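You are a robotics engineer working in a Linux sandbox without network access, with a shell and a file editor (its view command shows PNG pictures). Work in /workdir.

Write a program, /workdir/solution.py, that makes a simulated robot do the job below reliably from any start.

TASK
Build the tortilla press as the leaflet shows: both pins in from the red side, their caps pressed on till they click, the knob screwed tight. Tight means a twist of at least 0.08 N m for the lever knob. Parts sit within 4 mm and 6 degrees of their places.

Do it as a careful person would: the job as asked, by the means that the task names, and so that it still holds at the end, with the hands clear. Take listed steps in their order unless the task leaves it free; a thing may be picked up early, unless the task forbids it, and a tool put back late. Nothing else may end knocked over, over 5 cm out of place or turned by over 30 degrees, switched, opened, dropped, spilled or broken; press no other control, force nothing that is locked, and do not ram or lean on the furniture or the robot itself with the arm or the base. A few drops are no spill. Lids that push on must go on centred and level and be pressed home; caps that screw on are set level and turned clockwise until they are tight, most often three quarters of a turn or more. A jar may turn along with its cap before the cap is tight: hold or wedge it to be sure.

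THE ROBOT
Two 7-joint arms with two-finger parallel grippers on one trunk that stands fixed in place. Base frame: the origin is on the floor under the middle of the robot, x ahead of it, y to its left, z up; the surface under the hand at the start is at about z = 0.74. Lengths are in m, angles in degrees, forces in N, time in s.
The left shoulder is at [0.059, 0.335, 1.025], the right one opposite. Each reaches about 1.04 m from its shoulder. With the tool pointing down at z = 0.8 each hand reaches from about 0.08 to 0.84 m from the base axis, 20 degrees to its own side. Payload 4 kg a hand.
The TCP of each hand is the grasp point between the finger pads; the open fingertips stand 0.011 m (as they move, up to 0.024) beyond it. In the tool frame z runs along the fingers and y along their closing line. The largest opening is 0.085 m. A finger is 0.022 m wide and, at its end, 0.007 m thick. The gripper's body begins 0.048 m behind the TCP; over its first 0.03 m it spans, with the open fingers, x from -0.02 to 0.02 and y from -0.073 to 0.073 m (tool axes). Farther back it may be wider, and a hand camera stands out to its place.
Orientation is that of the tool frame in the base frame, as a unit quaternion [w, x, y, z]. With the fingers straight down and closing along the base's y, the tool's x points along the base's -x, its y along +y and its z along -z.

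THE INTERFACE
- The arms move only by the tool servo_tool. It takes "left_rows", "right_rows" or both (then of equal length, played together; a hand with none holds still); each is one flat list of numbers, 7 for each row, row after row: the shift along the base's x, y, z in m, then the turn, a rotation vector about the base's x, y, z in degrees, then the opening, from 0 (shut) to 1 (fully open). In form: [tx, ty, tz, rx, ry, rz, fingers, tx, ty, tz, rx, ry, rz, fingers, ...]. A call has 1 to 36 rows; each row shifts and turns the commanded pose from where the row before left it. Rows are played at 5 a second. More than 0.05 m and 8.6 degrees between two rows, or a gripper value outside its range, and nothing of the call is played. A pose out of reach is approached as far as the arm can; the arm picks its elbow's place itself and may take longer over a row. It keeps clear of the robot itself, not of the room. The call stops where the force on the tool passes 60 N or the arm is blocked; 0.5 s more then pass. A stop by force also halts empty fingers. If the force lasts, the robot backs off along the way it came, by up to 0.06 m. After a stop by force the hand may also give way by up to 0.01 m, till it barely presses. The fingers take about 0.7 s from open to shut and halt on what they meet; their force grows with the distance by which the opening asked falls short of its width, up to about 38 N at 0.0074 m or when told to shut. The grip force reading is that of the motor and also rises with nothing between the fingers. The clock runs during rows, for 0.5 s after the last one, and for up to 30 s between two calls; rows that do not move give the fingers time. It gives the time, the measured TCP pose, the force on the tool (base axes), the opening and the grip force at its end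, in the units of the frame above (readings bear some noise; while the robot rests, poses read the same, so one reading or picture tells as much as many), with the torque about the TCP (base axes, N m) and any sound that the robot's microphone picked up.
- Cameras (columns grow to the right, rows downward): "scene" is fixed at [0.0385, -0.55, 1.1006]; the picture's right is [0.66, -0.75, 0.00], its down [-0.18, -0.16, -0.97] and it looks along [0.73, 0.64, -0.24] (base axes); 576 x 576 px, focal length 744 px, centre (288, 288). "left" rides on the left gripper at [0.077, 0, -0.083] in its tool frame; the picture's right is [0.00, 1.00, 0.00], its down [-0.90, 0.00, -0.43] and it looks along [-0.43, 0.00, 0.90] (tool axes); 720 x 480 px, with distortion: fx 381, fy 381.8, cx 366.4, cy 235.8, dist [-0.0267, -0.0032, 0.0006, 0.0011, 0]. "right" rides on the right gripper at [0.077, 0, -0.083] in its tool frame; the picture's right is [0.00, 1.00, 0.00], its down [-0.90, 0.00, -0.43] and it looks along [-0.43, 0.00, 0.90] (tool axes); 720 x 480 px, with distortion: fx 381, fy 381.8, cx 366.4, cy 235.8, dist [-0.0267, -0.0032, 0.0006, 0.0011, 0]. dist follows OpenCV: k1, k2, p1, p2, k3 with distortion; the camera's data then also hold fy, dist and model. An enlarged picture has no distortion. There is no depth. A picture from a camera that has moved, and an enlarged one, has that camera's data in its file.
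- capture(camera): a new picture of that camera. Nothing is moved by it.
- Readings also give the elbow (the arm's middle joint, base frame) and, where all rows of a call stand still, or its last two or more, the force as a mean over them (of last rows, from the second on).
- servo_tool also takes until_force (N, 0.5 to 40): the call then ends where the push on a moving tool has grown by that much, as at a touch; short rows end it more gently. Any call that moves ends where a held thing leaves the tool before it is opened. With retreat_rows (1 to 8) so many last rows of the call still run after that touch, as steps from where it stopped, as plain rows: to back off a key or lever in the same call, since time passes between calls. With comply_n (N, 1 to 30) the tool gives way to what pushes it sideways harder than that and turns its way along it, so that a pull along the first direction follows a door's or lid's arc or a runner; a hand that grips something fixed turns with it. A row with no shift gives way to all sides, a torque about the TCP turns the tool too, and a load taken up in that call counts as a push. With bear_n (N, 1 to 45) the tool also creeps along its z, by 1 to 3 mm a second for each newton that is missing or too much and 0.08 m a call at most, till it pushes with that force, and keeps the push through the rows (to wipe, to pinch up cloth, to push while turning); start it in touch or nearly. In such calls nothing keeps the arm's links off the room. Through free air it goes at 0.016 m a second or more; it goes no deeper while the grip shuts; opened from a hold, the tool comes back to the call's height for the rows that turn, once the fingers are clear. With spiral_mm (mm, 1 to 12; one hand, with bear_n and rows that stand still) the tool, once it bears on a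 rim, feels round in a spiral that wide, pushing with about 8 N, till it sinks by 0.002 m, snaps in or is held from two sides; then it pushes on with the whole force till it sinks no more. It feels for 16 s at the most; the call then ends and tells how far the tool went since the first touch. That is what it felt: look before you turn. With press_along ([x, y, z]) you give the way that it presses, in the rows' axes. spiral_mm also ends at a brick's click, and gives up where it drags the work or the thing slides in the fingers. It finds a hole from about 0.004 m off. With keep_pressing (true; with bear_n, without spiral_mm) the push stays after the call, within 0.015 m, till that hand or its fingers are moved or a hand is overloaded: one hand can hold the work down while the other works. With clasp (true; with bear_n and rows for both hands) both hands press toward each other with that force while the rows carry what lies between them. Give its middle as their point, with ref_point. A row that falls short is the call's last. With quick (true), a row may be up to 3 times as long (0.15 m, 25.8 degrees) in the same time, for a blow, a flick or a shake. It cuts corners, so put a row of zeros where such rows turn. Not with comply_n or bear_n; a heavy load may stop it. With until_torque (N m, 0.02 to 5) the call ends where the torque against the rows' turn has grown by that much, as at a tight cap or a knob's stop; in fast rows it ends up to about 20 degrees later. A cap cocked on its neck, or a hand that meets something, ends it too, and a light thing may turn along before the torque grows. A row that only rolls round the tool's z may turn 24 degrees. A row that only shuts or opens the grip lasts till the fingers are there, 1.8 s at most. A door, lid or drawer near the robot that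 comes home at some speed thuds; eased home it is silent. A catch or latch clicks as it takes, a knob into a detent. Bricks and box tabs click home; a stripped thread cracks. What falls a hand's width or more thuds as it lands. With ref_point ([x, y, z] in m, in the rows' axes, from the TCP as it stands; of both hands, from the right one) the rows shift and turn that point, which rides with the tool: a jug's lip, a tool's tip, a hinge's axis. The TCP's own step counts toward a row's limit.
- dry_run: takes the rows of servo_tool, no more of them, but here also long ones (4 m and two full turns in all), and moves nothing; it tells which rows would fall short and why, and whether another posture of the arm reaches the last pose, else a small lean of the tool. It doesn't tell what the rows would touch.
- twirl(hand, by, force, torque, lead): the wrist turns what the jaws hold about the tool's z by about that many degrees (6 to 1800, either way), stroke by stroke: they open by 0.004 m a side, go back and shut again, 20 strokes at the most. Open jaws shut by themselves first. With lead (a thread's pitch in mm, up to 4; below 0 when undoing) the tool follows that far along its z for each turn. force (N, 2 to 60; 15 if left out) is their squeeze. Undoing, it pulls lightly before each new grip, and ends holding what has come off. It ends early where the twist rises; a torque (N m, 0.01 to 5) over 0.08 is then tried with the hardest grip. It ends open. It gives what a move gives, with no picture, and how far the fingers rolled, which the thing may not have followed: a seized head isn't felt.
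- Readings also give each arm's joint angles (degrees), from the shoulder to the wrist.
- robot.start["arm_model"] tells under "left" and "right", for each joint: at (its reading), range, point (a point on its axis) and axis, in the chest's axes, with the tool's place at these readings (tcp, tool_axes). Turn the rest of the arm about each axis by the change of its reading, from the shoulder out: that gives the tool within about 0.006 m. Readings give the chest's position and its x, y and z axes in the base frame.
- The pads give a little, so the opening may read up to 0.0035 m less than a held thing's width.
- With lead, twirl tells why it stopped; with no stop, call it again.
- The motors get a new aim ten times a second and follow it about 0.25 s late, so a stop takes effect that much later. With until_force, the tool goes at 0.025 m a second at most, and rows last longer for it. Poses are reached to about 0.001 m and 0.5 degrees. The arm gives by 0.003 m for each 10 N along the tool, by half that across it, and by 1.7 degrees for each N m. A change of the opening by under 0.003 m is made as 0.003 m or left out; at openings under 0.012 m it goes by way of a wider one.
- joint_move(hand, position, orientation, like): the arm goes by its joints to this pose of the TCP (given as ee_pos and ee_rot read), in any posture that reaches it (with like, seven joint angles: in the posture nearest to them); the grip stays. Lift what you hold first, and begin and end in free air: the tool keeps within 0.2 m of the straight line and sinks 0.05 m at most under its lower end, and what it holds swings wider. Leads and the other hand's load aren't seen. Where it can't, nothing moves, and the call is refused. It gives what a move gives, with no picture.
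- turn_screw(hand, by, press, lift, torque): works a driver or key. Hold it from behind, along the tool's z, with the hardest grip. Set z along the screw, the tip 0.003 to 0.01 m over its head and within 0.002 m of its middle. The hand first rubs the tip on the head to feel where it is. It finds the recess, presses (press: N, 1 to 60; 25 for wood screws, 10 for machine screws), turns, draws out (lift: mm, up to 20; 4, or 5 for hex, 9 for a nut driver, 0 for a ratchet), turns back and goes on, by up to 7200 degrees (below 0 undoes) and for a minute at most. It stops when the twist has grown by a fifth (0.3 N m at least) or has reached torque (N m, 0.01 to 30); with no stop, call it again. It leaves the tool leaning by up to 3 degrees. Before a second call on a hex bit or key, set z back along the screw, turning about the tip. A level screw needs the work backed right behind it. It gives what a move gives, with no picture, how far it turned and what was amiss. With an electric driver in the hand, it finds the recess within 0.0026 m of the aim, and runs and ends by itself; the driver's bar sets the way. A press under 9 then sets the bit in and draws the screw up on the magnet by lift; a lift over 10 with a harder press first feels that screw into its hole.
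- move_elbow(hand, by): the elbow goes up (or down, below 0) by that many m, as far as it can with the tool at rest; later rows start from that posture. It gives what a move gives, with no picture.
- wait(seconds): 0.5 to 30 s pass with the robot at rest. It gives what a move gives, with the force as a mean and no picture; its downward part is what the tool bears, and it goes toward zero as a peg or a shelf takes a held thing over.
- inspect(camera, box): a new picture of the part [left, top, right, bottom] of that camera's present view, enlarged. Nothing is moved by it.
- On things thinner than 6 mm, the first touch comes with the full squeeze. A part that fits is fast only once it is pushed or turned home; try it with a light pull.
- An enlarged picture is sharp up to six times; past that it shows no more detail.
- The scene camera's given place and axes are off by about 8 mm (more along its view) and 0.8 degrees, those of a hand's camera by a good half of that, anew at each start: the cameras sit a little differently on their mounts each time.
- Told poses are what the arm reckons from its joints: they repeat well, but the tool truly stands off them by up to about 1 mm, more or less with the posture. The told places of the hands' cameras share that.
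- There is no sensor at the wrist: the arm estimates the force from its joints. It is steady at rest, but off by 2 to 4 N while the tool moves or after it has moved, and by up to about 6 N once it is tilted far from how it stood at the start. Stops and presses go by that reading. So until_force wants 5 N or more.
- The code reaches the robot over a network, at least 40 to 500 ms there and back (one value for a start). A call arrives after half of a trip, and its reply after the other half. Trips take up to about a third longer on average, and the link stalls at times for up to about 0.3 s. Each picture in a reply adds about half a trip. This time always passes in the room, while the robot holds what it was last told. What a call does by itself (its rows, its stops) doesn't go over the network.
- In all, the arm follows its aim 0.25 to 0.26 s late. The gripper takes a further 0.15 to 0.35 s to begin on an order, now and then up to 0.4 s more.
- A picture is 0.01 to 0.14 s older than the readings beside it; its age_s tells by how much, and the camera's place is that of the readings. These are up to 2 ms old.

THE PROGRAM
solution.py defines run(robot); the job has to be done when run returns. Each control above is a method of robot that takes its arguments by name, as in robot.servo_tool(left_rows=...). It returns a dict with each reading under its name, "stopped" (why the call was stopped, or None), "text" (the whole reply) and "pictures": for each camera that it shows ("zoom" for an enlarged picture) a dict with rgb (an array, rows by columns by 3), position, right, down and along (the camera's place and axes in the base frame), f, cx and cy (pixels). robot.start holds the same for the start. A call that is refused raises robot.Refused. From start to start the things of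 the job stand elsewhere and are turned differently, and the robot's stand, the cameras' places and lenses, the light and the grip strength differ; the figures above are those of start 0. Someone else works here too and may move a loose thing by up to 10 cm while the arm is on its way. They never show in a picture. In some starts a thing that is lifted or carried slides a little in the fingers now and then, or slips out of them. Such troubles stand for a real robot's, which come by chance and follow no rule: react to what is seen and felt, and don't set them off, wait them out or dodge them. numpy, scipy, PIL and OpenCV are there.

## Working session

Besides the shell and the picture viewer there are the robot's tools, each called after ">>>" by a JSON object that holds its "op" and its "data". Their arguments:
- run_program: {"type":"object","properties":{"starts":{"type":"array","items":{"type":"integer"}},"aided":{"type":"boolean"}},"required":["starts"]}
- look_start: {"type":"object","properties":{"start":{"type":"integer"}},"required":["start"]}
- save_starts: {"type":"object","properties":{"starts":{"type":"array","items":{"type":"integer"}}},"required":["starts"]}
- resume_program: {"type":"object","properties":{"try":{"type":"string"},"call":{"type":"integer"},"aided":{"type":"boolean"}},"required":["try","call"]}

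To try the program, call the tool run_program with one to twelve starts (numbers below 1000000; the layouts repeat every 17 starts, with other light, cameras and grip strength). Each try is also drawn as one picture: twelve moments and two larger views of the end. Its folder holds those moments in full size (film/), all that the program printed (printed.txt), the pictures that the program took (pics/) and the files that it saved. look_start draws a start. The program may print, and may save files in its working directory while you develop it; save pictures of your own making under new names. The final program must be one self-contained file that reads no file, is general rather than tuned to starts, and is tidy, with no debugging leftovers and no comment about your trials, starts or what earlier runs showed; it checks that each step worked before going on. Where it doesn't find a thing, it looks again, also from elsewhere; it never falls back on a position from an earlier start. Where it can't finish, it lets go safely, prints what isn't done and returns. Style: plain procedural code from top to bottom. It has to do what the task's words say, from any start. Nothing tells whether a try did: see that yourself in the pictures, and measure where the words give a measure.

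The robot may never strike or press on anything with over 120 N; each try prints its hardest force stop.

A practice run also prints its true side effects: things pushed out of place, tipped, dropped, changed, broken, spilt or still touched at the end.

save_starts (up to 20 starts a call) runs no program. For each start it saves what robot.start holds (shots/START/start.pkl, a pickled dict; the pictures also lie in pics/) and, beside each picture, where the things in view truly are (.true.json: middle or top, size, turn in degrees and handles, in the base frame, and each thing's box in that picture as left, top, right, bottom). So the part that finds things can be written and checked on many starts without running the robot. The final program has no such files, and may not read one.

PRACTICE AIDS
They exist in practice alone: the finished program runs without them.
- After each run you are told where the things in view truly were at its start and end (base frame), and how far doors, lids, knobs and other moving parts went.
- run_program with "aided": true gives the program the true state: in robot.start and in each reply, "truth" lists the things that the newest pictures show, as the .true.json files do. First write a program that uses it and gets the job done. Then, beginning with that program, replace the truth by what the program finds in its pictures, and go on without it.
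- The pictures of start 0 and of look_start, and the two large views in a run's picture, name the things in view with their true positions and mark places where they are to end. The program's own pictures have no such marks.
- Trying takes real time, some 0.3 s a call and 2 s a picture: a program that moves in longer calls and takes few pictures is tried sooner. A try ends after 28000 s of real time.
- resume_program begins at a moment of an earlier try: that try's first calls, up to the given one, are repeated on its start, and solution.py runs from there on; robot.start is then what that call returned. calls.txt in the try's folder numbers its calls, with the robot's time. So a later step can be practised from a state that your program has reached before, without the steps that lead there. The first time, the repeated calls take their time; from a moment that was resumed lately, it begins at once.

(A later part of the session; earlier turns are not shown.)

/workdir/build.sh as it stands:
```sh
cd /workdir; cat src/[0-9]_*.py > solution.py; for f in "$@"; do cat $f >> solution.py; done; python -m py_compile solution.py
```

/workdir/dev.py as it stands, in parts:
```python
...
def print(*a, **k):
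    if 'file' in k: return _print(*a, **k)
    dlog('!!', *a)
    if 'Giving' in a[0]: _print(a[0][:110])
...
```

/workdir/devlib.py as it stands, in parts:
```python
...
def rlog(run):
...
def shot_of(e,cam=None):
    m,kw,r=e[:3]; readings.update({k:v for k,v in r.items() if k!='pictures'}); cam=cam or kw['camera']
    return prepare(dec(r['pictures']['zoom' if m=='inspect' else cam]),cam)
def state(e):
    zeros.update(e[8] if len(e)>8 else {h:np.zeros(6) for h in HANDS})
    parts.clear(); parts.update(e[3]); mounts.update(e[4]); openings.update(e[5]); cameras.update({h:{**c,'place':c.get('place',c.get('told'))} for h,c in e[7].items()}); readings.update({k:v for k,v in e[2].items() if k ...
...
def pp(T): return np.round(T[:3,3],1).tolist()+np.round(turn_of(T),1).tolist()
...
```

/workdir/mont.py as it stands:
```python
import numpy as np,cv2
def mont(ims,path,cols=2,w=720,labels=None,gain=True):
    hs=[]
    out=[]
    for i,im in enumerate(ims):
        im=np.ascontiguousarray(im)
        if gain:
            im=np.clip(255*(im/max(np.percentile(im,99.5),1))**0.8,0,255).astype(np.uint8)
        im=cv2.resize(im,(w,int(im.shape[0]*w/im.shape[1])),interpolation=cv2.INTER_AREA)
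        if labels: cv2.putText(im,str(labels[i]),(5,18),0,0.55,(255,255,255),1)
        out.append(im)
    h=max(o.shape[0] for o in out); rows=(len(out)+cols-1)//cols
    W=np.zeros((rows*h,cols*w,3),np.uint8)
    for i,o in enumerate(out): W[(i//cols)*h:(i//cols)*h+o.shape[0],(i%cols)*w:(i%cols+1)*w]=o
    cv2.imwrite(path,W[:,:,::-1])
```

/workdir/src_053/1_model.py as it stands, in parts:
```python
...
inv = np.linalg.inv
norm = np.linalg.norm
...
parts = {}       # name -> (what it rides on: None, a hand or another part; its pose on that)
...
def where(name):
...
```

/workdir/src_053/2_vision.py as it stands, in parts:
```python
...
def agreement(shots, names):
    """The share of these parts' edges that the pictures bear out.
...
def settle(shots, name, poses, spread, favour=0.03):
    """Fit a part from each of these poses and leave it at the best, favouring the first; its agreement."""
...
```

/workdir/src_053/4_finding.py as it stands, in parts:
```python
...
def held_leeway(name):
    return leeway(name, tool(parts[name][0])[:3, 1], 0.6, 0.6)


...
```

View /workdir/pics/m0.png

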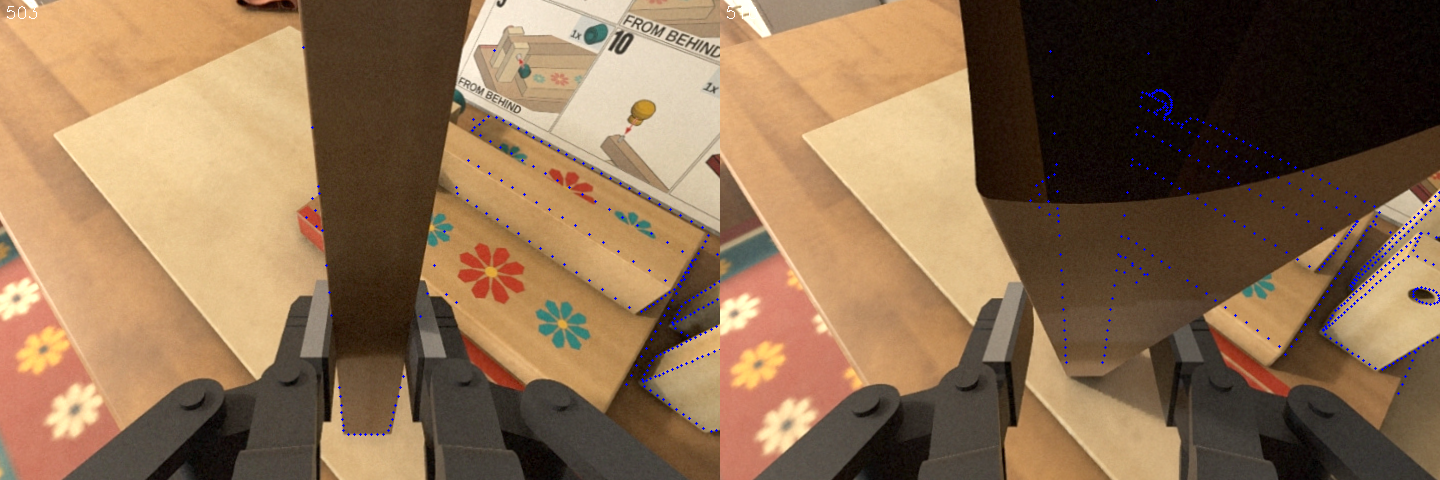

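```bash
cd /workdir && cat > t_34.py <<'EOF'
from devlib import *
L=rlog('053_start34'); by={e[6]:i for i,e in enumerate(L)}
state(L[by[503]]); s=shot_of(L[by[503]]); name='lever'; seat=parts[name][1]
print('as is',agreement([s],[name]))
print('settled',settle([s],name,[where(name)],held_leeway(name)),pp(inv(seat)@parts[name][1]))
EOF
python t_34.py
python - <<'EOF'
import glob,re,collections,numpy as np
d=collections.defaultdict(list)
for f in sorted(glob.glob('/workdir/runs/0[345]*/dev.txt')):
    L=open(f).read().split('\n'); st=False
    for l in L:
        if l.startswith('    plan'): st='to PLACE' not in l
        m=re.match(r'\s+settle (.+?) ([\d.]+) inhand (\[.*?\])',l)
        if m and st:
            v=np.array(eval(m.group(3))); d[m.group(1).rstrip(' 12')].append((f.split('/')[3],float(m.group(2)),round(np.linalg.norm(v[:3]),1),round(np.linalg.norm(v[3:]),1))); st=False
for k,v in d.items():
    print(k,len(v),[(a,b,float(c),float(e)) for a,b,c,e in v if k=='lever' or c>5 or e>8])
EOF
```

```text
as is 0.3748716049744565
settled 0.5535625412379269 [0.1, -0.1, 2.9, 5.5, 0.0, 0.5]
lever 9 [('033_start50', 0.76, 2.7, 2.0), ('033_start50', 0.94, 1.0, 0.1), ('035_start50', 0.89, 0.8, 0.6), ('035_start50', 0.86, 0.8, 0.3), ('036_start50', 0.93, 0.5, 0.9), ('053_start29', 0.9, 1.2, 0.7), ('053_start31', 0.9, 1.2, 0.4), ('053_start33', 0.89, 1.4, 0.1), ('053_start34', 0.82, 18.1, 4.6)]
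cap 70 [('039_start72', 0.88, 10.8, 4.7), ('044_start79', 0.88, 5.2, 5.6), ('044_start81', 0.49, 13.8, 7.9), ('044_start82', 0.78, 5.3, 4.0), ('044_start83', 0.76, 8.0, 24.0), ('044_start85', 0.84, 8.0, 6.6), ('044_start89', 0.82, 14.3, 5.0), ('045_start67', 0.81, 5.7, 5.7), ('045_start71', 0.53, 11.0, 5.1), ('048_start76', 0.81, 18.5, 20.0), ('051_start18', 0.83, 12.9, 4.0), ('053_start32', 0.8, 5.6, 14.5), ('053_start33', 0.68, 8.4, 19.6)]
knob 24 [('044_start86', 0.94, 6.8, 7.4), ('045_start70', 0.9, 5.1, 0.1), ('045_start72', 0.82, 18.1, 7.6), ('049_start65', 0.81, 8.5, 12.8)]
pin 10 [('051_start23', 0.93, 11.3, 14.8)]
tall post 4 [('049_start56', 0.92, 8.1, 19.7)]
short post 9 []
```

```bash
cd /workdir && sh build.sh && cp solution.py final_054.py && awk 'length>120{print FILENAME": "FNR}' solution.py; wc -l solution.py; grep -n -i "dlog\|pickle\|open(\|truth\|inject\|trial\|debug\|start [0-9]" solution.py; python - <<'EOF'
import ast,re
s=open('/workdir/solution.py').read(); t=ast.parse(s)
names=[n.name for n in t.body if isinstance(n,(ast.FunctionDef,ast.ClassDef))]
for n in t.body:
    if isinstance(n,ast.Assign): names+=[x.id for tg in n.targets for x in ast.walk(tg) if isinstance(x,ast.Name)]
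    if isinstance(n,(ast.Import,ast.ImportFrom)): names+=[a.asname or a.name for a in n.names]
used={x.id for x in ast.walk(t) if isinstance(x,ast.Name) and isinstance(x.ctx,ast.Load)}
print('unused',[n for n in names if n not in used], 'dups',[n for n in set(names) if names.count(n)>1])
for f in t.body:
    if isinstance(f,ast.FunctionDef):
        st={x.id for x in ast.walk(f) if isinstance(x,ast.Name) and isinstance(x.ctx,ast.Store)}|{a.arg for a in f.args.args}
        ld={x.id for x in ast.walk(f) if isinstance(x,ast.Name) and isinstance(x.ctx,ast.Load)}
        if st-ld-{'_'}: print(f.name,st-ld-{'_'})
EOF
```

```text
1916 solution.py
unused ['run'] dups []
```

>>> {"op": "run_program", "data": {"starts": [91,92,93,94,95,96,97,98,99,100,101,102]}}

```text
start 91: the program ran to its end; ended at 966 s after 464 calls; force stops 0; side effects: none; picture: runs/054_start91/film.png
truly, at the start (base frame, m): press base middle [0.71, 0.07, 0.761], turned -90.0 degrees; short press post middle [0.78, -0.13, 0.785], turned -90.0 degrees; short press post middle [0.725, -0.13, 0.785], turned -90.0 degrees; tall press post middle [0.78, -0.21, 0.8], turned -90.0 degrees; tall press post middle [0.725, -0.21, 0.8], turned -90.0 degrees; press plate middle [0.725, 0.326, 0.772], turned -90.0 degrees; press lever middle [0.59, 0.282, 0.766], turned -90.0 degrees; hinge pin middle [0.61, -0.121, 0.77], turned -90.0 degrees; hinge pin middle [0.61, -0.176, 0.77], turned -90.0 degrees; pin cap middle [0.649, -0.241, 0.768], turned -90.0 degrees; pin cap middle [0.584, -0.241, 0.768], turned -90.0 degrees; lever knob middle [0.58, -0.045, 0.766], turned -90.0 degrees; parts holder middle [0.68, -0.18, 0.76], turned -90.0 degrees; press kit board middle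 [0.68, 0.07, 0.744], turned -90.0 degrees
truly, at the end (base frame, m): press base middle [0.71, 0.07, 0.761], turned -90.0 degrees; short press post middle [0.731, 0.168, 0.789], turned -90.0 degrees; short press post middle [0.689, 0.168, 0.789], turned -90.0 degrees; tall press post middle [0.731, -0.028, 0.804], turned -90.0 degrees; tall press post middle [0.689, -0.028, 0.804], turned -90.0 degrees; press plate middle [0.71, 0.091, 0.798], turned -90.0 degrees; press lever middle [0.711, 0.087, 0.84], turned -90.0 degrees; hinge pin middle [0.709, 0.167, 0.807], turned -90.0 degrees; hinge pin middle [0.71, -0.028, 0.833], turned -90.0 degrees; pin cap middle [0.75, -0.028, 0.833], turned -90.0 degrees; pin cap middle [0.749, 0.167, 0.807], turned -90.0 degrees; lever knob middle [0.711, 0.201, 0.864], turned -79.0 degrees

start 92: the program ran to its end; ended at 1352 s after 538 calls; force stops 0; side effects: none; picture: runs/054_start92/film.png
truly, at the start (base frame, m): press base middle [0.71, 0.07, 0.761], turned -90.0 degrees; short press post middle [0.78, -0.13, 0.785], turned -90.0 degrees; short press post middle [0.725, -0.13, 0.785], turned -90.0 degrees; tall press post middle [0.78, -0.21, 0.8], turned -90.0 degrees; tall press post middle [0.725, -0.21, 0.8], turned -90.0 degrees; press plate middle [0.725, 0.326, 0.772], turned -90.0 degrees; press lever middle [0.59, 0.282, 0.766], turned -90.0 degrees; hinge pin middle [0.61, -0.121, 0.77], turned -90.0 degrees; hinge pin middle [0.61, -0.176, 0.77], turned -90.0 degrees; pin cap middle [0.649, -0.241, 0.768], turned -90.0 degrees; pin cap middle [0.584, -0.241, 0.768], turned -90.0 degrees; lever knob middle [0.58, -0.045, 0.766], turned -90.0 degrees; parts holder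 middle [0.68, -0.18, 0.76], turned -90.0 degrees; press kit board middle [0.68, 0.07, 0.744], turned -90.0 degrees
truly, at the end (base frame, m): press base middle [0.71, 0.07, 0.761], turned -90.0 degrees; short press post middle [0.731, 0.168, 0.789], turned -90.0 degrees; short press post middle [0.689, 0.168, 0.789], turned -90.0 degrees; tall press post middle [0.731, -0.028, 0.804], turned -90.0 degrees; tall press post middle [0.689, -0.028, 0.804], turned -91.0 degrees; press plate middle [0.71, 0.091, 0.798], turned -90.0 degrees; press lever middle [0.711, 0.087, 0.84], turned -90.0 degrees; hinge pin middle [0.709, 0.168, 0.807], turned -91.0 degrees; hinge pin middle [0.71, -0.028, 0.833], turned -90.0 degrees; pin cap middle [0.75, -0.028, 0.833], turned -90.0 degrees; pin cap middle [0.749, 0.167, 0.807], turned -91.0 degrees; lever knob middle [0.711, 0.202, 0.864], turned -93.0 degrees
Starting afresh, as the cap 2 slipped out of the right hand.

start 93: the program ran to its end; ended at 967 s after 462 calls; force stops 0; side effects: none; picture: runs/054_start93/film.png
truly, at the start (base frame, m): press base middle [0.711, 0.047, 0.761], turned -90.0 degrees; short press post middle [0.781, -0.153, 0.785], turned -90.0 degrees; short press post middle [0.726, -0.153, 0.785], turned -90.0 degrees; tall press post middle [0.782, -0.233, 0.8], turned -90.0 degrees; tall press post middle [0.727, -0.233, 0.8], turned -90.0 degrees; press plate middle [0.726, 0.304, 0.772], turned -90.0 degrees; press lever middle [0.591, 0.259, 0.766], turned -90.0 degrees; hinge pin middle [0.612, -0.144, 0.77], turned -90.0 degrees; hinge pin middle [0.612, -0.199, 0.77], turned -90.0 degrees; pin cap middle [0.651, -0.264, 0.768], turned -90.0 degrees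; pin cap middle [0.586, -0.264, 0.768], turned -90.0 degrees; lever knob middle [0.581, -0.068, 0.766], turned -90.0 degrees; press kit board middle [0.681, 0.047, 0.744], turned -90.0 degrees; parts holder middle [0.682, -0.203, 0.76], turned -90.0 degrees
truly, at the end (base frame, m): press base middle [0.711, 0.047, 0.761], turned -90.0 degrees; short press post middle [0.732, 0.146, 0.789], turned -90.0 degrees; short press post middle [0.69, 0.145, 0.789], turned -90.0 degrees; tall press post middle [0.733, -0.051, 0.804], turned -90.0 degrees; tall press post middle [0.691, -0.051, 0.804], turned -90.0 degrees; press plate middle [0.711, 0.069, 0.798], turned -90.0 degrees; press lever middle [0.711, 0.064, 0.84], turned -90.0 degrees; hinge pin middle [0.71, 0.146, 0.807], turned -90.0 degrees; hinge pin middle [0.712, -0.051, 0.833], turned -90.0 degrees; pin cap middle [0.752, -0.051, 0.833], turned -90.0 degrees; pin cap middle [0.75, 0.145, 0.807], turned -90.0 degrees; lever knob middle [0.711, 0.178, 0.864], turned -89.0 degrees

start 94: the program ran to its end; ended at 1075 s after 493 calls; force stops 0; side effects: none; picture: runs/054_start94/film.png
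truly, at the start (base frame, m): press base middle [0.71, 0.07, 0.761], turned -90.0 degrees; short press post middle [0.78, -0.13, 0.785], turned -90.0 degrees; short press post middle [0.725, -0.13, 0.785], turned -90.0 degrees; tall press post middle [0.78, -0.21, 0.8], turned -90.0 degrees; tall press post middle [0.725, -0.21, 0.8], turned -90.0 degrees; press plate middle [0.725, 0.326, 0.772], turned -90.0 degrees; press lever middle [0.59, 0.282, 0.766], turned -90.0 degrees; hinge pin middle [0.61, -0.121, 0.77], turned -90.0 degrees; hinge pin middle [0.61, -0.176, 0.77], turned -90.0 degrees; pin cap middle [0.649, -0.241, 0.768], turned -90.0 degrees; pin cap middle [0.584, -0.241, 0.768], turned -90.0 degrees; lever knob middle [0.58, -0.045, 0.766], turned -90.0 degrees; parts holder middle [0.68, -0.18, 0.76], turned -90.0 degrees; press kit board middle [0.68, 0.07, 0.744], turned -90.0 degrees
truly, at the end (base frame, m): press base middle [0.71, 0.07, 0.761], turned -90.0 degrees; short press post middle [0.731, 0.168, 0.789], turned -90.0 degrees; short press post middle [0.689, 0.168, 0.789], turned -90.0 degrees; tall press post middle [0.731, -0.028, 0.804], turned -90.0 degrees; tall press post middle [0.689, -0.028, 0.804], turned -90.0 degrees; press plate middle [0.711, 0.091, 0.798], turned -90.0 degrees; press lever middle [0.709, 0.086, 0.84], turned -90.0 degrees; hinge pin middle [0.71, 0.167, 0.807], turned -90.0 degrees; hinge pin middle [0.71, -0.029, 0.833], turned -90.0 degrees; pin cap middle [0.75, -0.029, 0.833], turned -90.0 degrees; pin cap middle [0.75, 0.167, 0.807], turned -90.0 degrees; lever knob middle [0.71, 0.2, 0.864], turned -91.0 degrees

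start 95: the program ran to its end; ended at 1005 s after 457 calls; force stops 0; side effects: none; picture: runs/054_start95/film.png
truly, at the start (base frame, m): press base middle [0.713, 0.054, 0.761], turned -91.0 degrees; short press post middle [0.781, -0.147, 0.785], turned -91.0 degrees; short press post middle [0.726, -0.146, 0.785], turned -91.0 degrees; tall press post middle [0.78, -0.227, 0.8], turned -91.0 degrees; tall press post middle [0.725, -0.226, 0.8], turned -91.0 degrees; press plate middle [0.73, 0.31, 0.772], turned -91.0 degrees; press lever middle [0.595, 0.267, 0.766], turned -91.0 degrees; hinge pin middle [0.612, -0.136, 0.77], turned -91.0 degrees; hinge pin middle [0.611, -0.191, 0.77], turned -91.0 degrees; pin cap middle [0.649, -0.256, 0.768], turned -91.0 degrees; pin cap middle [0.584, -0.256, 0.768], turned -91.0 degrees; lever knob middle [0.582, -0.06, 0.766], turned -91.0 degrees; parts holder middle [0.681, -0.196, 0.76], turned -91.0 degrees; press kit board middle [0.683, 0.054, 0.744], turned -91.0 degrees
truly, at the end (base frame, m): press base middle [0.713, 0.054, 0.761], turned -91.0 degrees; short press post middle [0.735, 0.151, 0.789], turned -91.0 degrees; short press post middle [0.693, 0.152, 0.789], turned -91.0 degrees; tall press post middle [0.733, -0.045, 0.804], turned -91.0 degrees; tall press post middle [0.691, -0.044, 0.804], turned -91.0 degrees; press plate middle [0.713, 0.075, 0.798], turned -91.0 degrees; press lever middle [0.714, 0.071, 0.84], turned -90.0 degrees; hinge pin middle [0.714, 0.152, 0.807], turned -91.0 degrees; hinge pin middle [0.712, -0.044, 0.833], turned -90.0 degrees; pin cap middle [0.752, -0.044, 0.833], turned -90.0 degrees; pin cap middle [0.754, 0.151, 0.807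], turned -91.0 degrees; lever knob middle [0.714, 0.186, 0.864], turned -80.0 degrees

start 96: the program ran to its end; ended at 940 s after 457 calls; force stops 0; side effects: none; picture: runs/054_start96/film.png
truly, at the start (base frame, m): press base middle [0.71, 0.07, 0.761], turned -90.0 degrees; short press post middle [0.78, -0.13, 0.785], turned -90.0 degrees; short press post middle [0.725, -0.13, 0.785], turned -90.0 degrees; tall press post middle [0.78, -0.21, 0.8], turned -90.0 degrees; tall press post middle [0.725, -0.21, 0.8], turned -90.0 degrees; press plate middle [0.725, 0.326, 0.772], turned -90.0 degrees; press lever middle [0.59, 0.282, 0.766], turned -90.0 degrees; hinge pin middle [0.61, -0.121, 0.77], turned -90.0 degrees; hinge pin middle [0.61, -0.176, 0.77], turned -90.0 degrees; pin cap middle [0.649, -0.241, 0.768], turned -90.0 degrees; pin cap middle [0.584, -0.241, 0.768], turned -90.0 degrees; lever knob middle [0.58, -0.045, 0.766], turned -90.0 degrees; parts holder middle [0.68, -0.18, 0.76], turned -90.0 degrees; press kit board middle [0.68, 0.07, 0.744], turned -90.0 degrees
truly, at the end (base frame, m): press base middle [0.71, 0.07, 0.761], turned -90.0 degrees; short press post middle [0.731, 0.168, 0.789], turned -90.0 degrees; short press post middle [0.689, 0.168, 0.789], turned -90.0 degrees; tall press post middle [0.731, -0.028, 0.804], turned -91.0 degrees; tall press post middle [0.689, -0.028, 0.804], turned -91.0 degrees; press plate middle [0.711, 0.091, 0.798], turned -90.0 degrees; press lever middle [0.71, 0.087, 0.84], turned -90.0 degrees; hinge pin middle [0.711, 0.167, 0.807], turned -90.0 degrees; hinge pin middle [0.71, -0.028, 0.833], turned -90.0 degrees; pin cap middle [0.75, -0.028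, 0.833], turned -90.0 degrees; pin cap middle [0.751, 0.167, 0.807], turned -90.0 degrees; lever knob middle [0.711, 0.201, 0.864], turned -90.0 degrees

start 97: the program ran to its end; ended at 1039 s after 471 calls; force stops 0; side effects: none; picture: runs/054_start97/film.png
truly, at the start (base frame, m): press base middle [0.71, 0.07, 0.761], turned -90.0 degrees; short press post middle [0.78, -0.13, 0.785], turned -90.0 degrees; short press post middle [0.725, -0.13, 0.785], turned -90.0 degrees; tall press post middle [0.78, -0.21, 0.8], turned -90.0 degrees; tall press post middle [0.725, -0.21, 0.8], turned -90.0 degrees; press plate middle [0.725, 0.326, 0.772], turned -90.0 degrees; press lever middle [0.59, 0.282, 0.766], turned -90.0 degrees; hinge pin middle [0.61, -0.121, 0.77], turned -90.0 degrees; hinge pin middle [0.61, -0.176, 0.77], turned -90.0 degrees; pin cap middle [0.649, -0.241, 0.768], turned -90.0 degrees; pin cap middle [0.584, -0.241, 0.768], turned -90.0 degrees; lever knob middle [0.58, -0.045, 0.766], turned -90.0 degrees; press kit board middle [0.68, 0.07, 0.744], turned -90.0 degrees; parts holder middle [0.68, -0.18, 0.76], turned -90.0 degrees
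truly, at the end (base frame, m): press base middle [0.71, 0.07, 0.761], turned -90.0 degrees; short press post middle [0.731, 0.168, 0.789], turned -90.0 degrees; short press post middle [0.689, 0.168, 0.789], turned -90.0 degrees; tall press post middle [0.732, -0.028, 0.804], turned -90.0 degrees; tall press post middle [0.689, -0.028, 0.804], turned -91.0 degrees; press plate middle [0.71, 0.092, 0.798], turned -90.0 degrees; press lever middle [0.712, 0.087, 0.84], turned -90.0 degrees; hinge pin middle [0.71, 0.168, 0.807], turned -91.0 degrees; hinge pin middle [0.71, -0.028, 0.833], turned -90.0 degrees; pin cap middle [0.75, -0.028, 0.834], turned -90.0 degrees; pin cap middle [0.75, 0.168, 0.807], turned -91.0 degrees; lever knob middle [0.712, 0.201, 0.864], turned -79.0 degrees

start 98: the program ran to its end; ended at 1046 s after 466 calls; force stops 0; side effects: none; picture: runs/054_start98/film.png
truly, at the start (base frame, m): press base middle [0.71, 0.07, 0.761], turned -90.0 degrees; short press post middle [0.78, -0.13, 0.785], turned -90.0 degrees; short press post middle [0.725, -0.13, 0.785], turned -90.0 degrees; tall press post middle [0.78, -0.21, 0.8], turned -90.0 degrees; tall press post middle [0.725, -0.21, 0.8], turned -90.0 degrees; press plate middle [0.725, 0.326, 0.772], turned -90.0 degrees; press lever middle [0.59, 0.282, 0.766], turned -90.0 degrees; hinge pin middle [0.61, -0.121, 0.77], turned -90.0 degrees; hinge pin middle [0.61, -0.176, 0.77], turned -90.0 degrees; pin cap middle [0.649, -0.241, 0.768], turned -90.0 degrees; pin cap middle [0.584, -0.241, 0.768], turned -90.0 degrees; lever knob middle [0.58, -0.045, 0.766], turned -90.0 degrees; press kit board middle [0.68, 0.07, 0.744], turned -90.0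 degrees; parts holder middle [0.68, -0.18, 0.76], turned -90.0 degrees
truly, at the end (base frame, m): press base middle [0.71, 0.07, 0.761], turned -90.0 degrees; short press post middle [0.731, 0.168, 0.789], turned -90.0 degrees; short press post middle [0.689, 0.168, 0.789], turned -90.0 degrees; tall press post middle [0.731, -0.028, 0.804], turned -90.0 degrees; tall press post middle [0.689, -0.028, 0.804], turned -90.0 degrees; press plate middle [0.711, 0.091, 0.798], turned -90.0 degrees; press lever middle [0.71, 0.086, 0.84], turned -90.0 degrees; hinge pin middle [0.709, 0.168, 0.807], turned -91.0 degrees; hinge pin middle [0.709, -0.028, 0.833], turned -90.0 degrees; pin cap middle [0.749, -0.028, 0.833], turned -90.0 degrees; pin cap middle [0.749, 0.167, 0.807], turned -91.0 degrees; lever knob middle [0.709, 0.201, 0.864], turned -90.0 degrees

start 99: the program ran to its end; ended at 1305 s after 536 calls; force stops 0; side effects: none; picture: runs/054_start99/film.png
truly, at the start (base frame, m): press base middle [0.71, 0.07, 0.761], turned -90.0 degrees; short press post middle [0.78, -0.13, 0.785], turned -90.0 degrees; short press post middle [0.725, -0.13, 0.785], turned -90.0 degrees; tall press post middle [0.78, -0.21, 0.8], turned -90.0 degrees; tall press post middle [0.725, -0.21, 0.8], turned -90.0 degrees; press plate middle [0.725, 0.326, 0.772], turned -90.0 degrees; press lever middle [0.59, 0.282, 0.766], turned -90.0 degrees; hinge pin middle [0.61, -0.121, 0.77], turned -90.0 degrees; hinge pin middle [0.61, -0.176, 0.77], turned -90.0 degrees; pin cap middle [0.649, -0.241, 0.768], turned -90.0 degrees; pin cap middle [0.584, -0.241, 0.768], turned -90.0 degrees; lever knob middle [0.58, -0.045, 0.766], turned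 -90.0 degrees; parts holder middle [0.68, -0.18, 0.76], turned -90.0 degrees
truly, at the end (base frame, m): press base middle [0.71, 0.07, 0.761], turned -90.0 degrees; short press post middle [0.731, 0.168, 0.789], turned -90.0 degrees; short press post middle [0.689, 0.168, 0.789], turned -90.0 degrees; tall press post middle [0.731, -0.028, 0.804], turned -90.0 degrees; tall press post middle [0.689, -0.028, 0.804], turned -90.0 degrees; press plate middle [0.71, 0.091, 0.798], turned -90.0 degrees; press lever middle [0.711, 0.087, 0.84], turned -90.0 degrees; hinge pin middle [0.709, 0.167, 0.807], turned -90.0 degrees; hinge pin middle [0.711, -0.028, 0.833], turned -90.0 degrees; pin cap middle [0.751, -0.028, 0.834], turned -90.0 degrees; pin cap middle [0.749, 0.167, 0.807], turned -90.0 degrees; lever knob middle [0.711, 0.201, 0.864], turned -78.0 degrees
Starting afresh, as the cap 1 slipped out of the right hand.

start 100: the program ran to its end; ended at 1095 s after 464 calls; force stops 0; side effects: none; picture: runs/054_start100/film.png
truly, at the start (base frame, m): press base middle [0.71, 0.07, 0.761], turned -90.0 degrees; short press post middle [0.78, -0.13, 0.785], turned -90.0 degrees; short press post middle [0.725, -0.13, 0.785], turned -90.0 degrees; tall press post middle [0.78, -0.21, 0.8], turned -90.0 degrees; tall press post middle [0.725, -0.21, 0.8], turned -90.0 degrees; press plate middle [0.725, 0.326, 0.772], turned -90.0 degrees; press lever middle [0.59, 0.282, 0.766], turned -90.0 degrees; hinge pin middle [0.61, -0.121, 0.77], turned -90.0 degrees; hinge pin middle [0.61, -0.176, 0.77], turned -90.0 degrees; pin cap middle [0.649, -0.241, 0.768], turned -90.0 degrees; pin cap middle [0.584, -0.241, 0.768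], turned -90.0 degrees; lever knob middle [0.58, -0.045, 0.766], turned -90.0 degrees; press kit board middle [0.68, 0.07, 0.744], turned -90.0 degrees; parts holder middle [0.68, -0.18, 0.76], turned -90.0 degrees
truly, at the end (base frame, m): press base middle [0.71, 0.07, 0.761], turned -90.0 degrees; short press post middle [0.731, 0.168, 0.789], turned -90.0 degrees; short press post middle [0.689, 0.168, 0.789], turned -90.0 degrees; tall press post middle [0.731, -0.028, 0.804], turned -90.0 degrees; tall press post middle [0.689, -0.028, 0.804], turned -91.0 degrees; press plate middle [0.711, 0.091, 0.798], turned -90.0 degrees; press lever middle [0.712, 0.086, 0.84], turned -90.0 degrees; hinge pin middle [0.711, 0.168, 0.807], turned -90.0 degrees; hinge pin middle [0.71, -0.028, 0.833], turned -90.0 degrees; pin cap middle [0.75, -0.028, 0.834], turned -90.0 degrees; pin cap middle [0.751, 0.167, 0.807], turned -90.0 degrees; lever knob middle [0.712, 0.201, 0.864], turned -79.0 degrees

start 101: the program ran to its end; ended at 1124 s after 513 calls; force stops 0; side effects: none; picture: runs/054_start101/film.png
truly, at the start (base frame, m): press base middle [0.719, 0.059, 0.761], turned -92.0 degrees; short press post middle [0.783, -0.143, 0.785], turned -92.0 degrees; short press post middle [0.728, -0.141, 0.785], turned -92.0 degrees; tall press post middle [0.78, -0.223, 0.8], turned -92.0 degrees; tall press post middle [0.725, -0.221, 0.8], turned -92.0 degrees; press plate middle [0.741, 0.315, 0.772], turned -92.0 degrees; press lever middle [0.605, 0.274, 0.766], turned -92.0 degrees; hinge pin middle [0.613, -0.129, 0.77], turned -92.0 degrees; hinge pin middle [0.612, -0.184, 0.77], turned -92.0 degrees; pin cap middle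 [0.648, -0.25, 0.768], turned -92.0 degrees; pin cap middle [0.583, -0.248, 0.768], turned -92.0 degrees; lever knob middle [0.585, -0.052, 0.766], turned -92.0 degrees; press kit board middle [0.689, 0.06, 0.744], turned -92.0 degrees; parts holder middle [0.681, -0.19, 0.76], turned -92.0 degrees
truly, at the end (base frame, m): press base middle [0.719, 0.059, 0.761], turned -92.0 degrees; short press post middle [0.742, 0.157, 0.789], turned -92.0 degrees; short press post middle [0.701, 0.157, 0.789], turned -91.0 degrees; tall press post middle [0.737, -0.04, 0.804], turned -92.0 degrees; tall press post middle [0.695, -0.039, 0.804], turned -92.0 degrees; press plate middle [0.719, 0.08, 0.798], turned -92.0 degrees; press lever middle [0.72, 0.075, 0.84], turned -92.0 degrees; hinge pin middle [0.72, 0.157, 0.807], turned -92.0 degrees; hinge pin middle [0.715, -0.039, 0.833], turned -92.0 degrees; pin cap middle [0.755, -0.04, 0.833], turned -92.0 degrees; pin cap middle [0.76, 0.155, 0.807], turned -92.0 degrees; lever knob middle [0.724, 0.19, 0.864], turned -82.0 degrees
Starting afresh, as the tall post 2 slipped out of the right hand.

start 102: the program ran to its end; ended at 1059 s after 467 calls; force stops 0; side effects: none; picture: runs/054_start102/film.png
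truly, at the start (base frame, m): press base middle [0.712, 0.07, 0.761], turned -89.0 degrees; short press post middle [0.785, -0.129, 0.785], turned -89.0 degrees; short press post middle [0.73, -0.13, 0.785], turned -89.0 degrees; tall press post middle [0.786, -0.209, 0.8], turned -89.0 degrees; tall press post middle [0.731, -0.21, 0.8], turned -89.0 degrees; press plate middle [0.724, 0.327, 0.772], turned -89.0 degrees; press lever middle [0.59, 0.28, 0.766], turned -89.0 degrees; hinge pin middle [0.615, -0.122, 0.77], turned -89.0 degrees; hinge pin middle [0.616, -0.177, 0.77], turned -89.0 degrees; pin cap middle [0.656, -0.242, 0.768], turned -89.0 degrees; pin cap middle [0.591, -0.242, 0.768], turned -89.0 degrees; lever knob middle [0.584, -0.047, 0.766], turned -89.0 degrees; parts holder middle [0.686, -0.18, 0.76], turned -89.0 degrees; press kit board middle [0.682, 0.07, 0.744], turned -89.0 degrees
truly, at the end (base frame, m): press base middle [0.713, 0.07, 0.761], turned -89.0 degrees; short press post middle [0.732, 0.168, 0.789], turned -89.0 degrees; short press post middle [0.69, 0.168, 0.789], turned -90.0 degrees; tall press post middle [0.735, -0.028, 0.804], turned -89.0 degrees; tall press post middle [0.693, -0.029, 0.804], turned -89.0 degrees; press plate middle [0.712, 0.091, 0.798], turned -89.0 degrees; press lever middle [0.713, 0.086, 0.84], turned -89.0 degrees; hinge pin middle [0.71, 0.168, 0.807], turned -90.0 degrees; hinge pin middle [0.714, -0.028, 0.833], turned -89.0 degrees; pin cap middle [0.754, -0.027, 0.833], turned -89.0 degrees; pin cap middle [0.75, 0.169, 0.807], turned -90.0 degrees; lever knob middle [0.71, 0.2, 0.864], turned -87.0 degrees
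```

View /workdir/runs/054_start99/film.png

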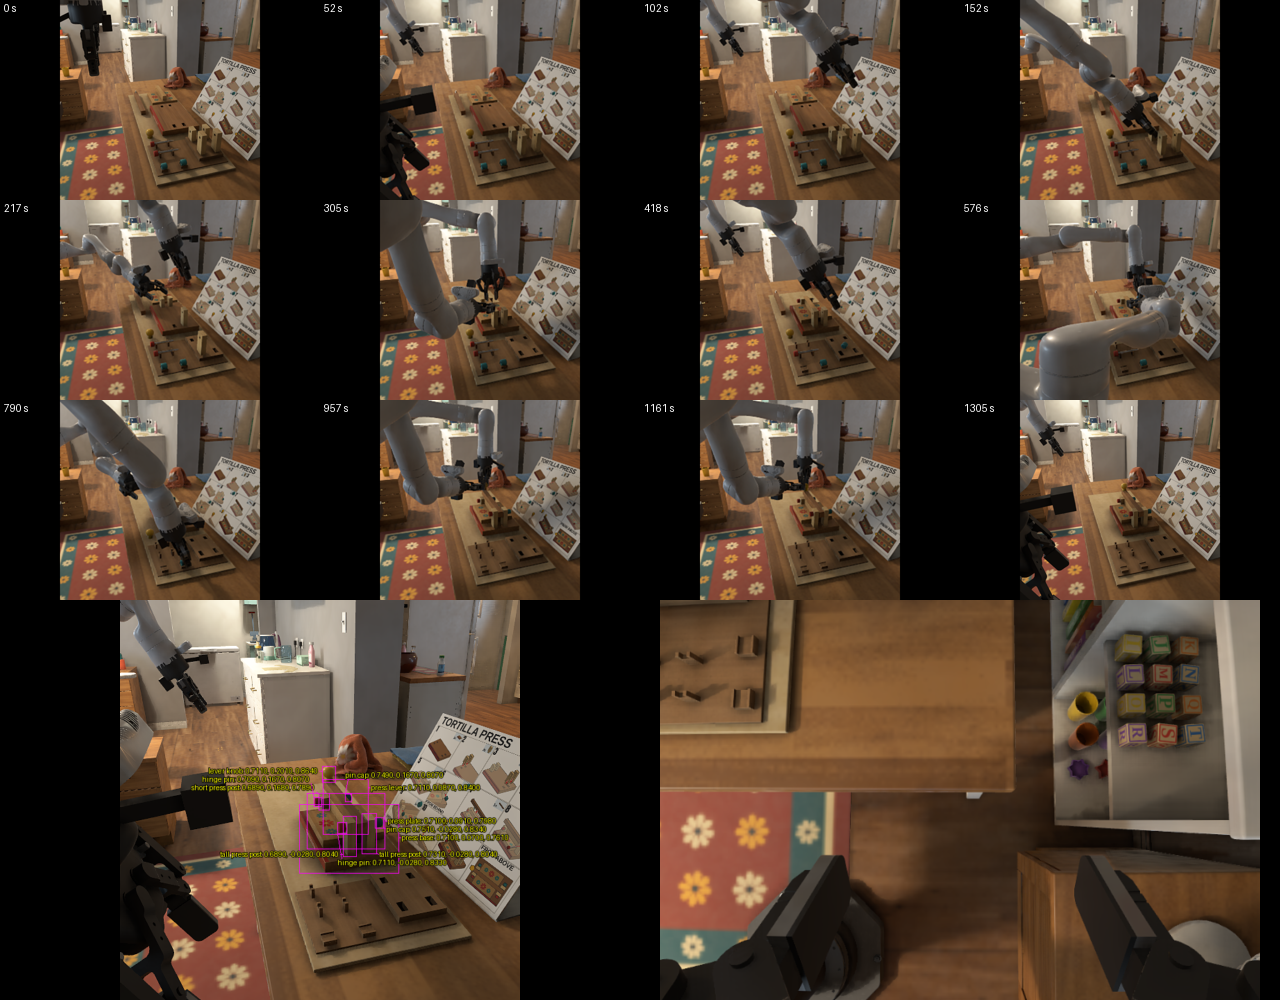

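```bash
cd /workdir && cmp solution.py final_054.py && cmp solution.py runs/054_start102/solution.py && echo same; grep -H . runs/054_start*/printed.txt
```

```text
same
runs/054_start101/printed.txt:Starting afresh, as the tall post 2 slipped out of the right hand.
runs/054_start92/printed.txt:Starting afresh, as the cap 2 slipped out of the right hand.
runs/054_start99/printed.txt:Starting afresh, as the cap 1 slipped out of the right hand.
```

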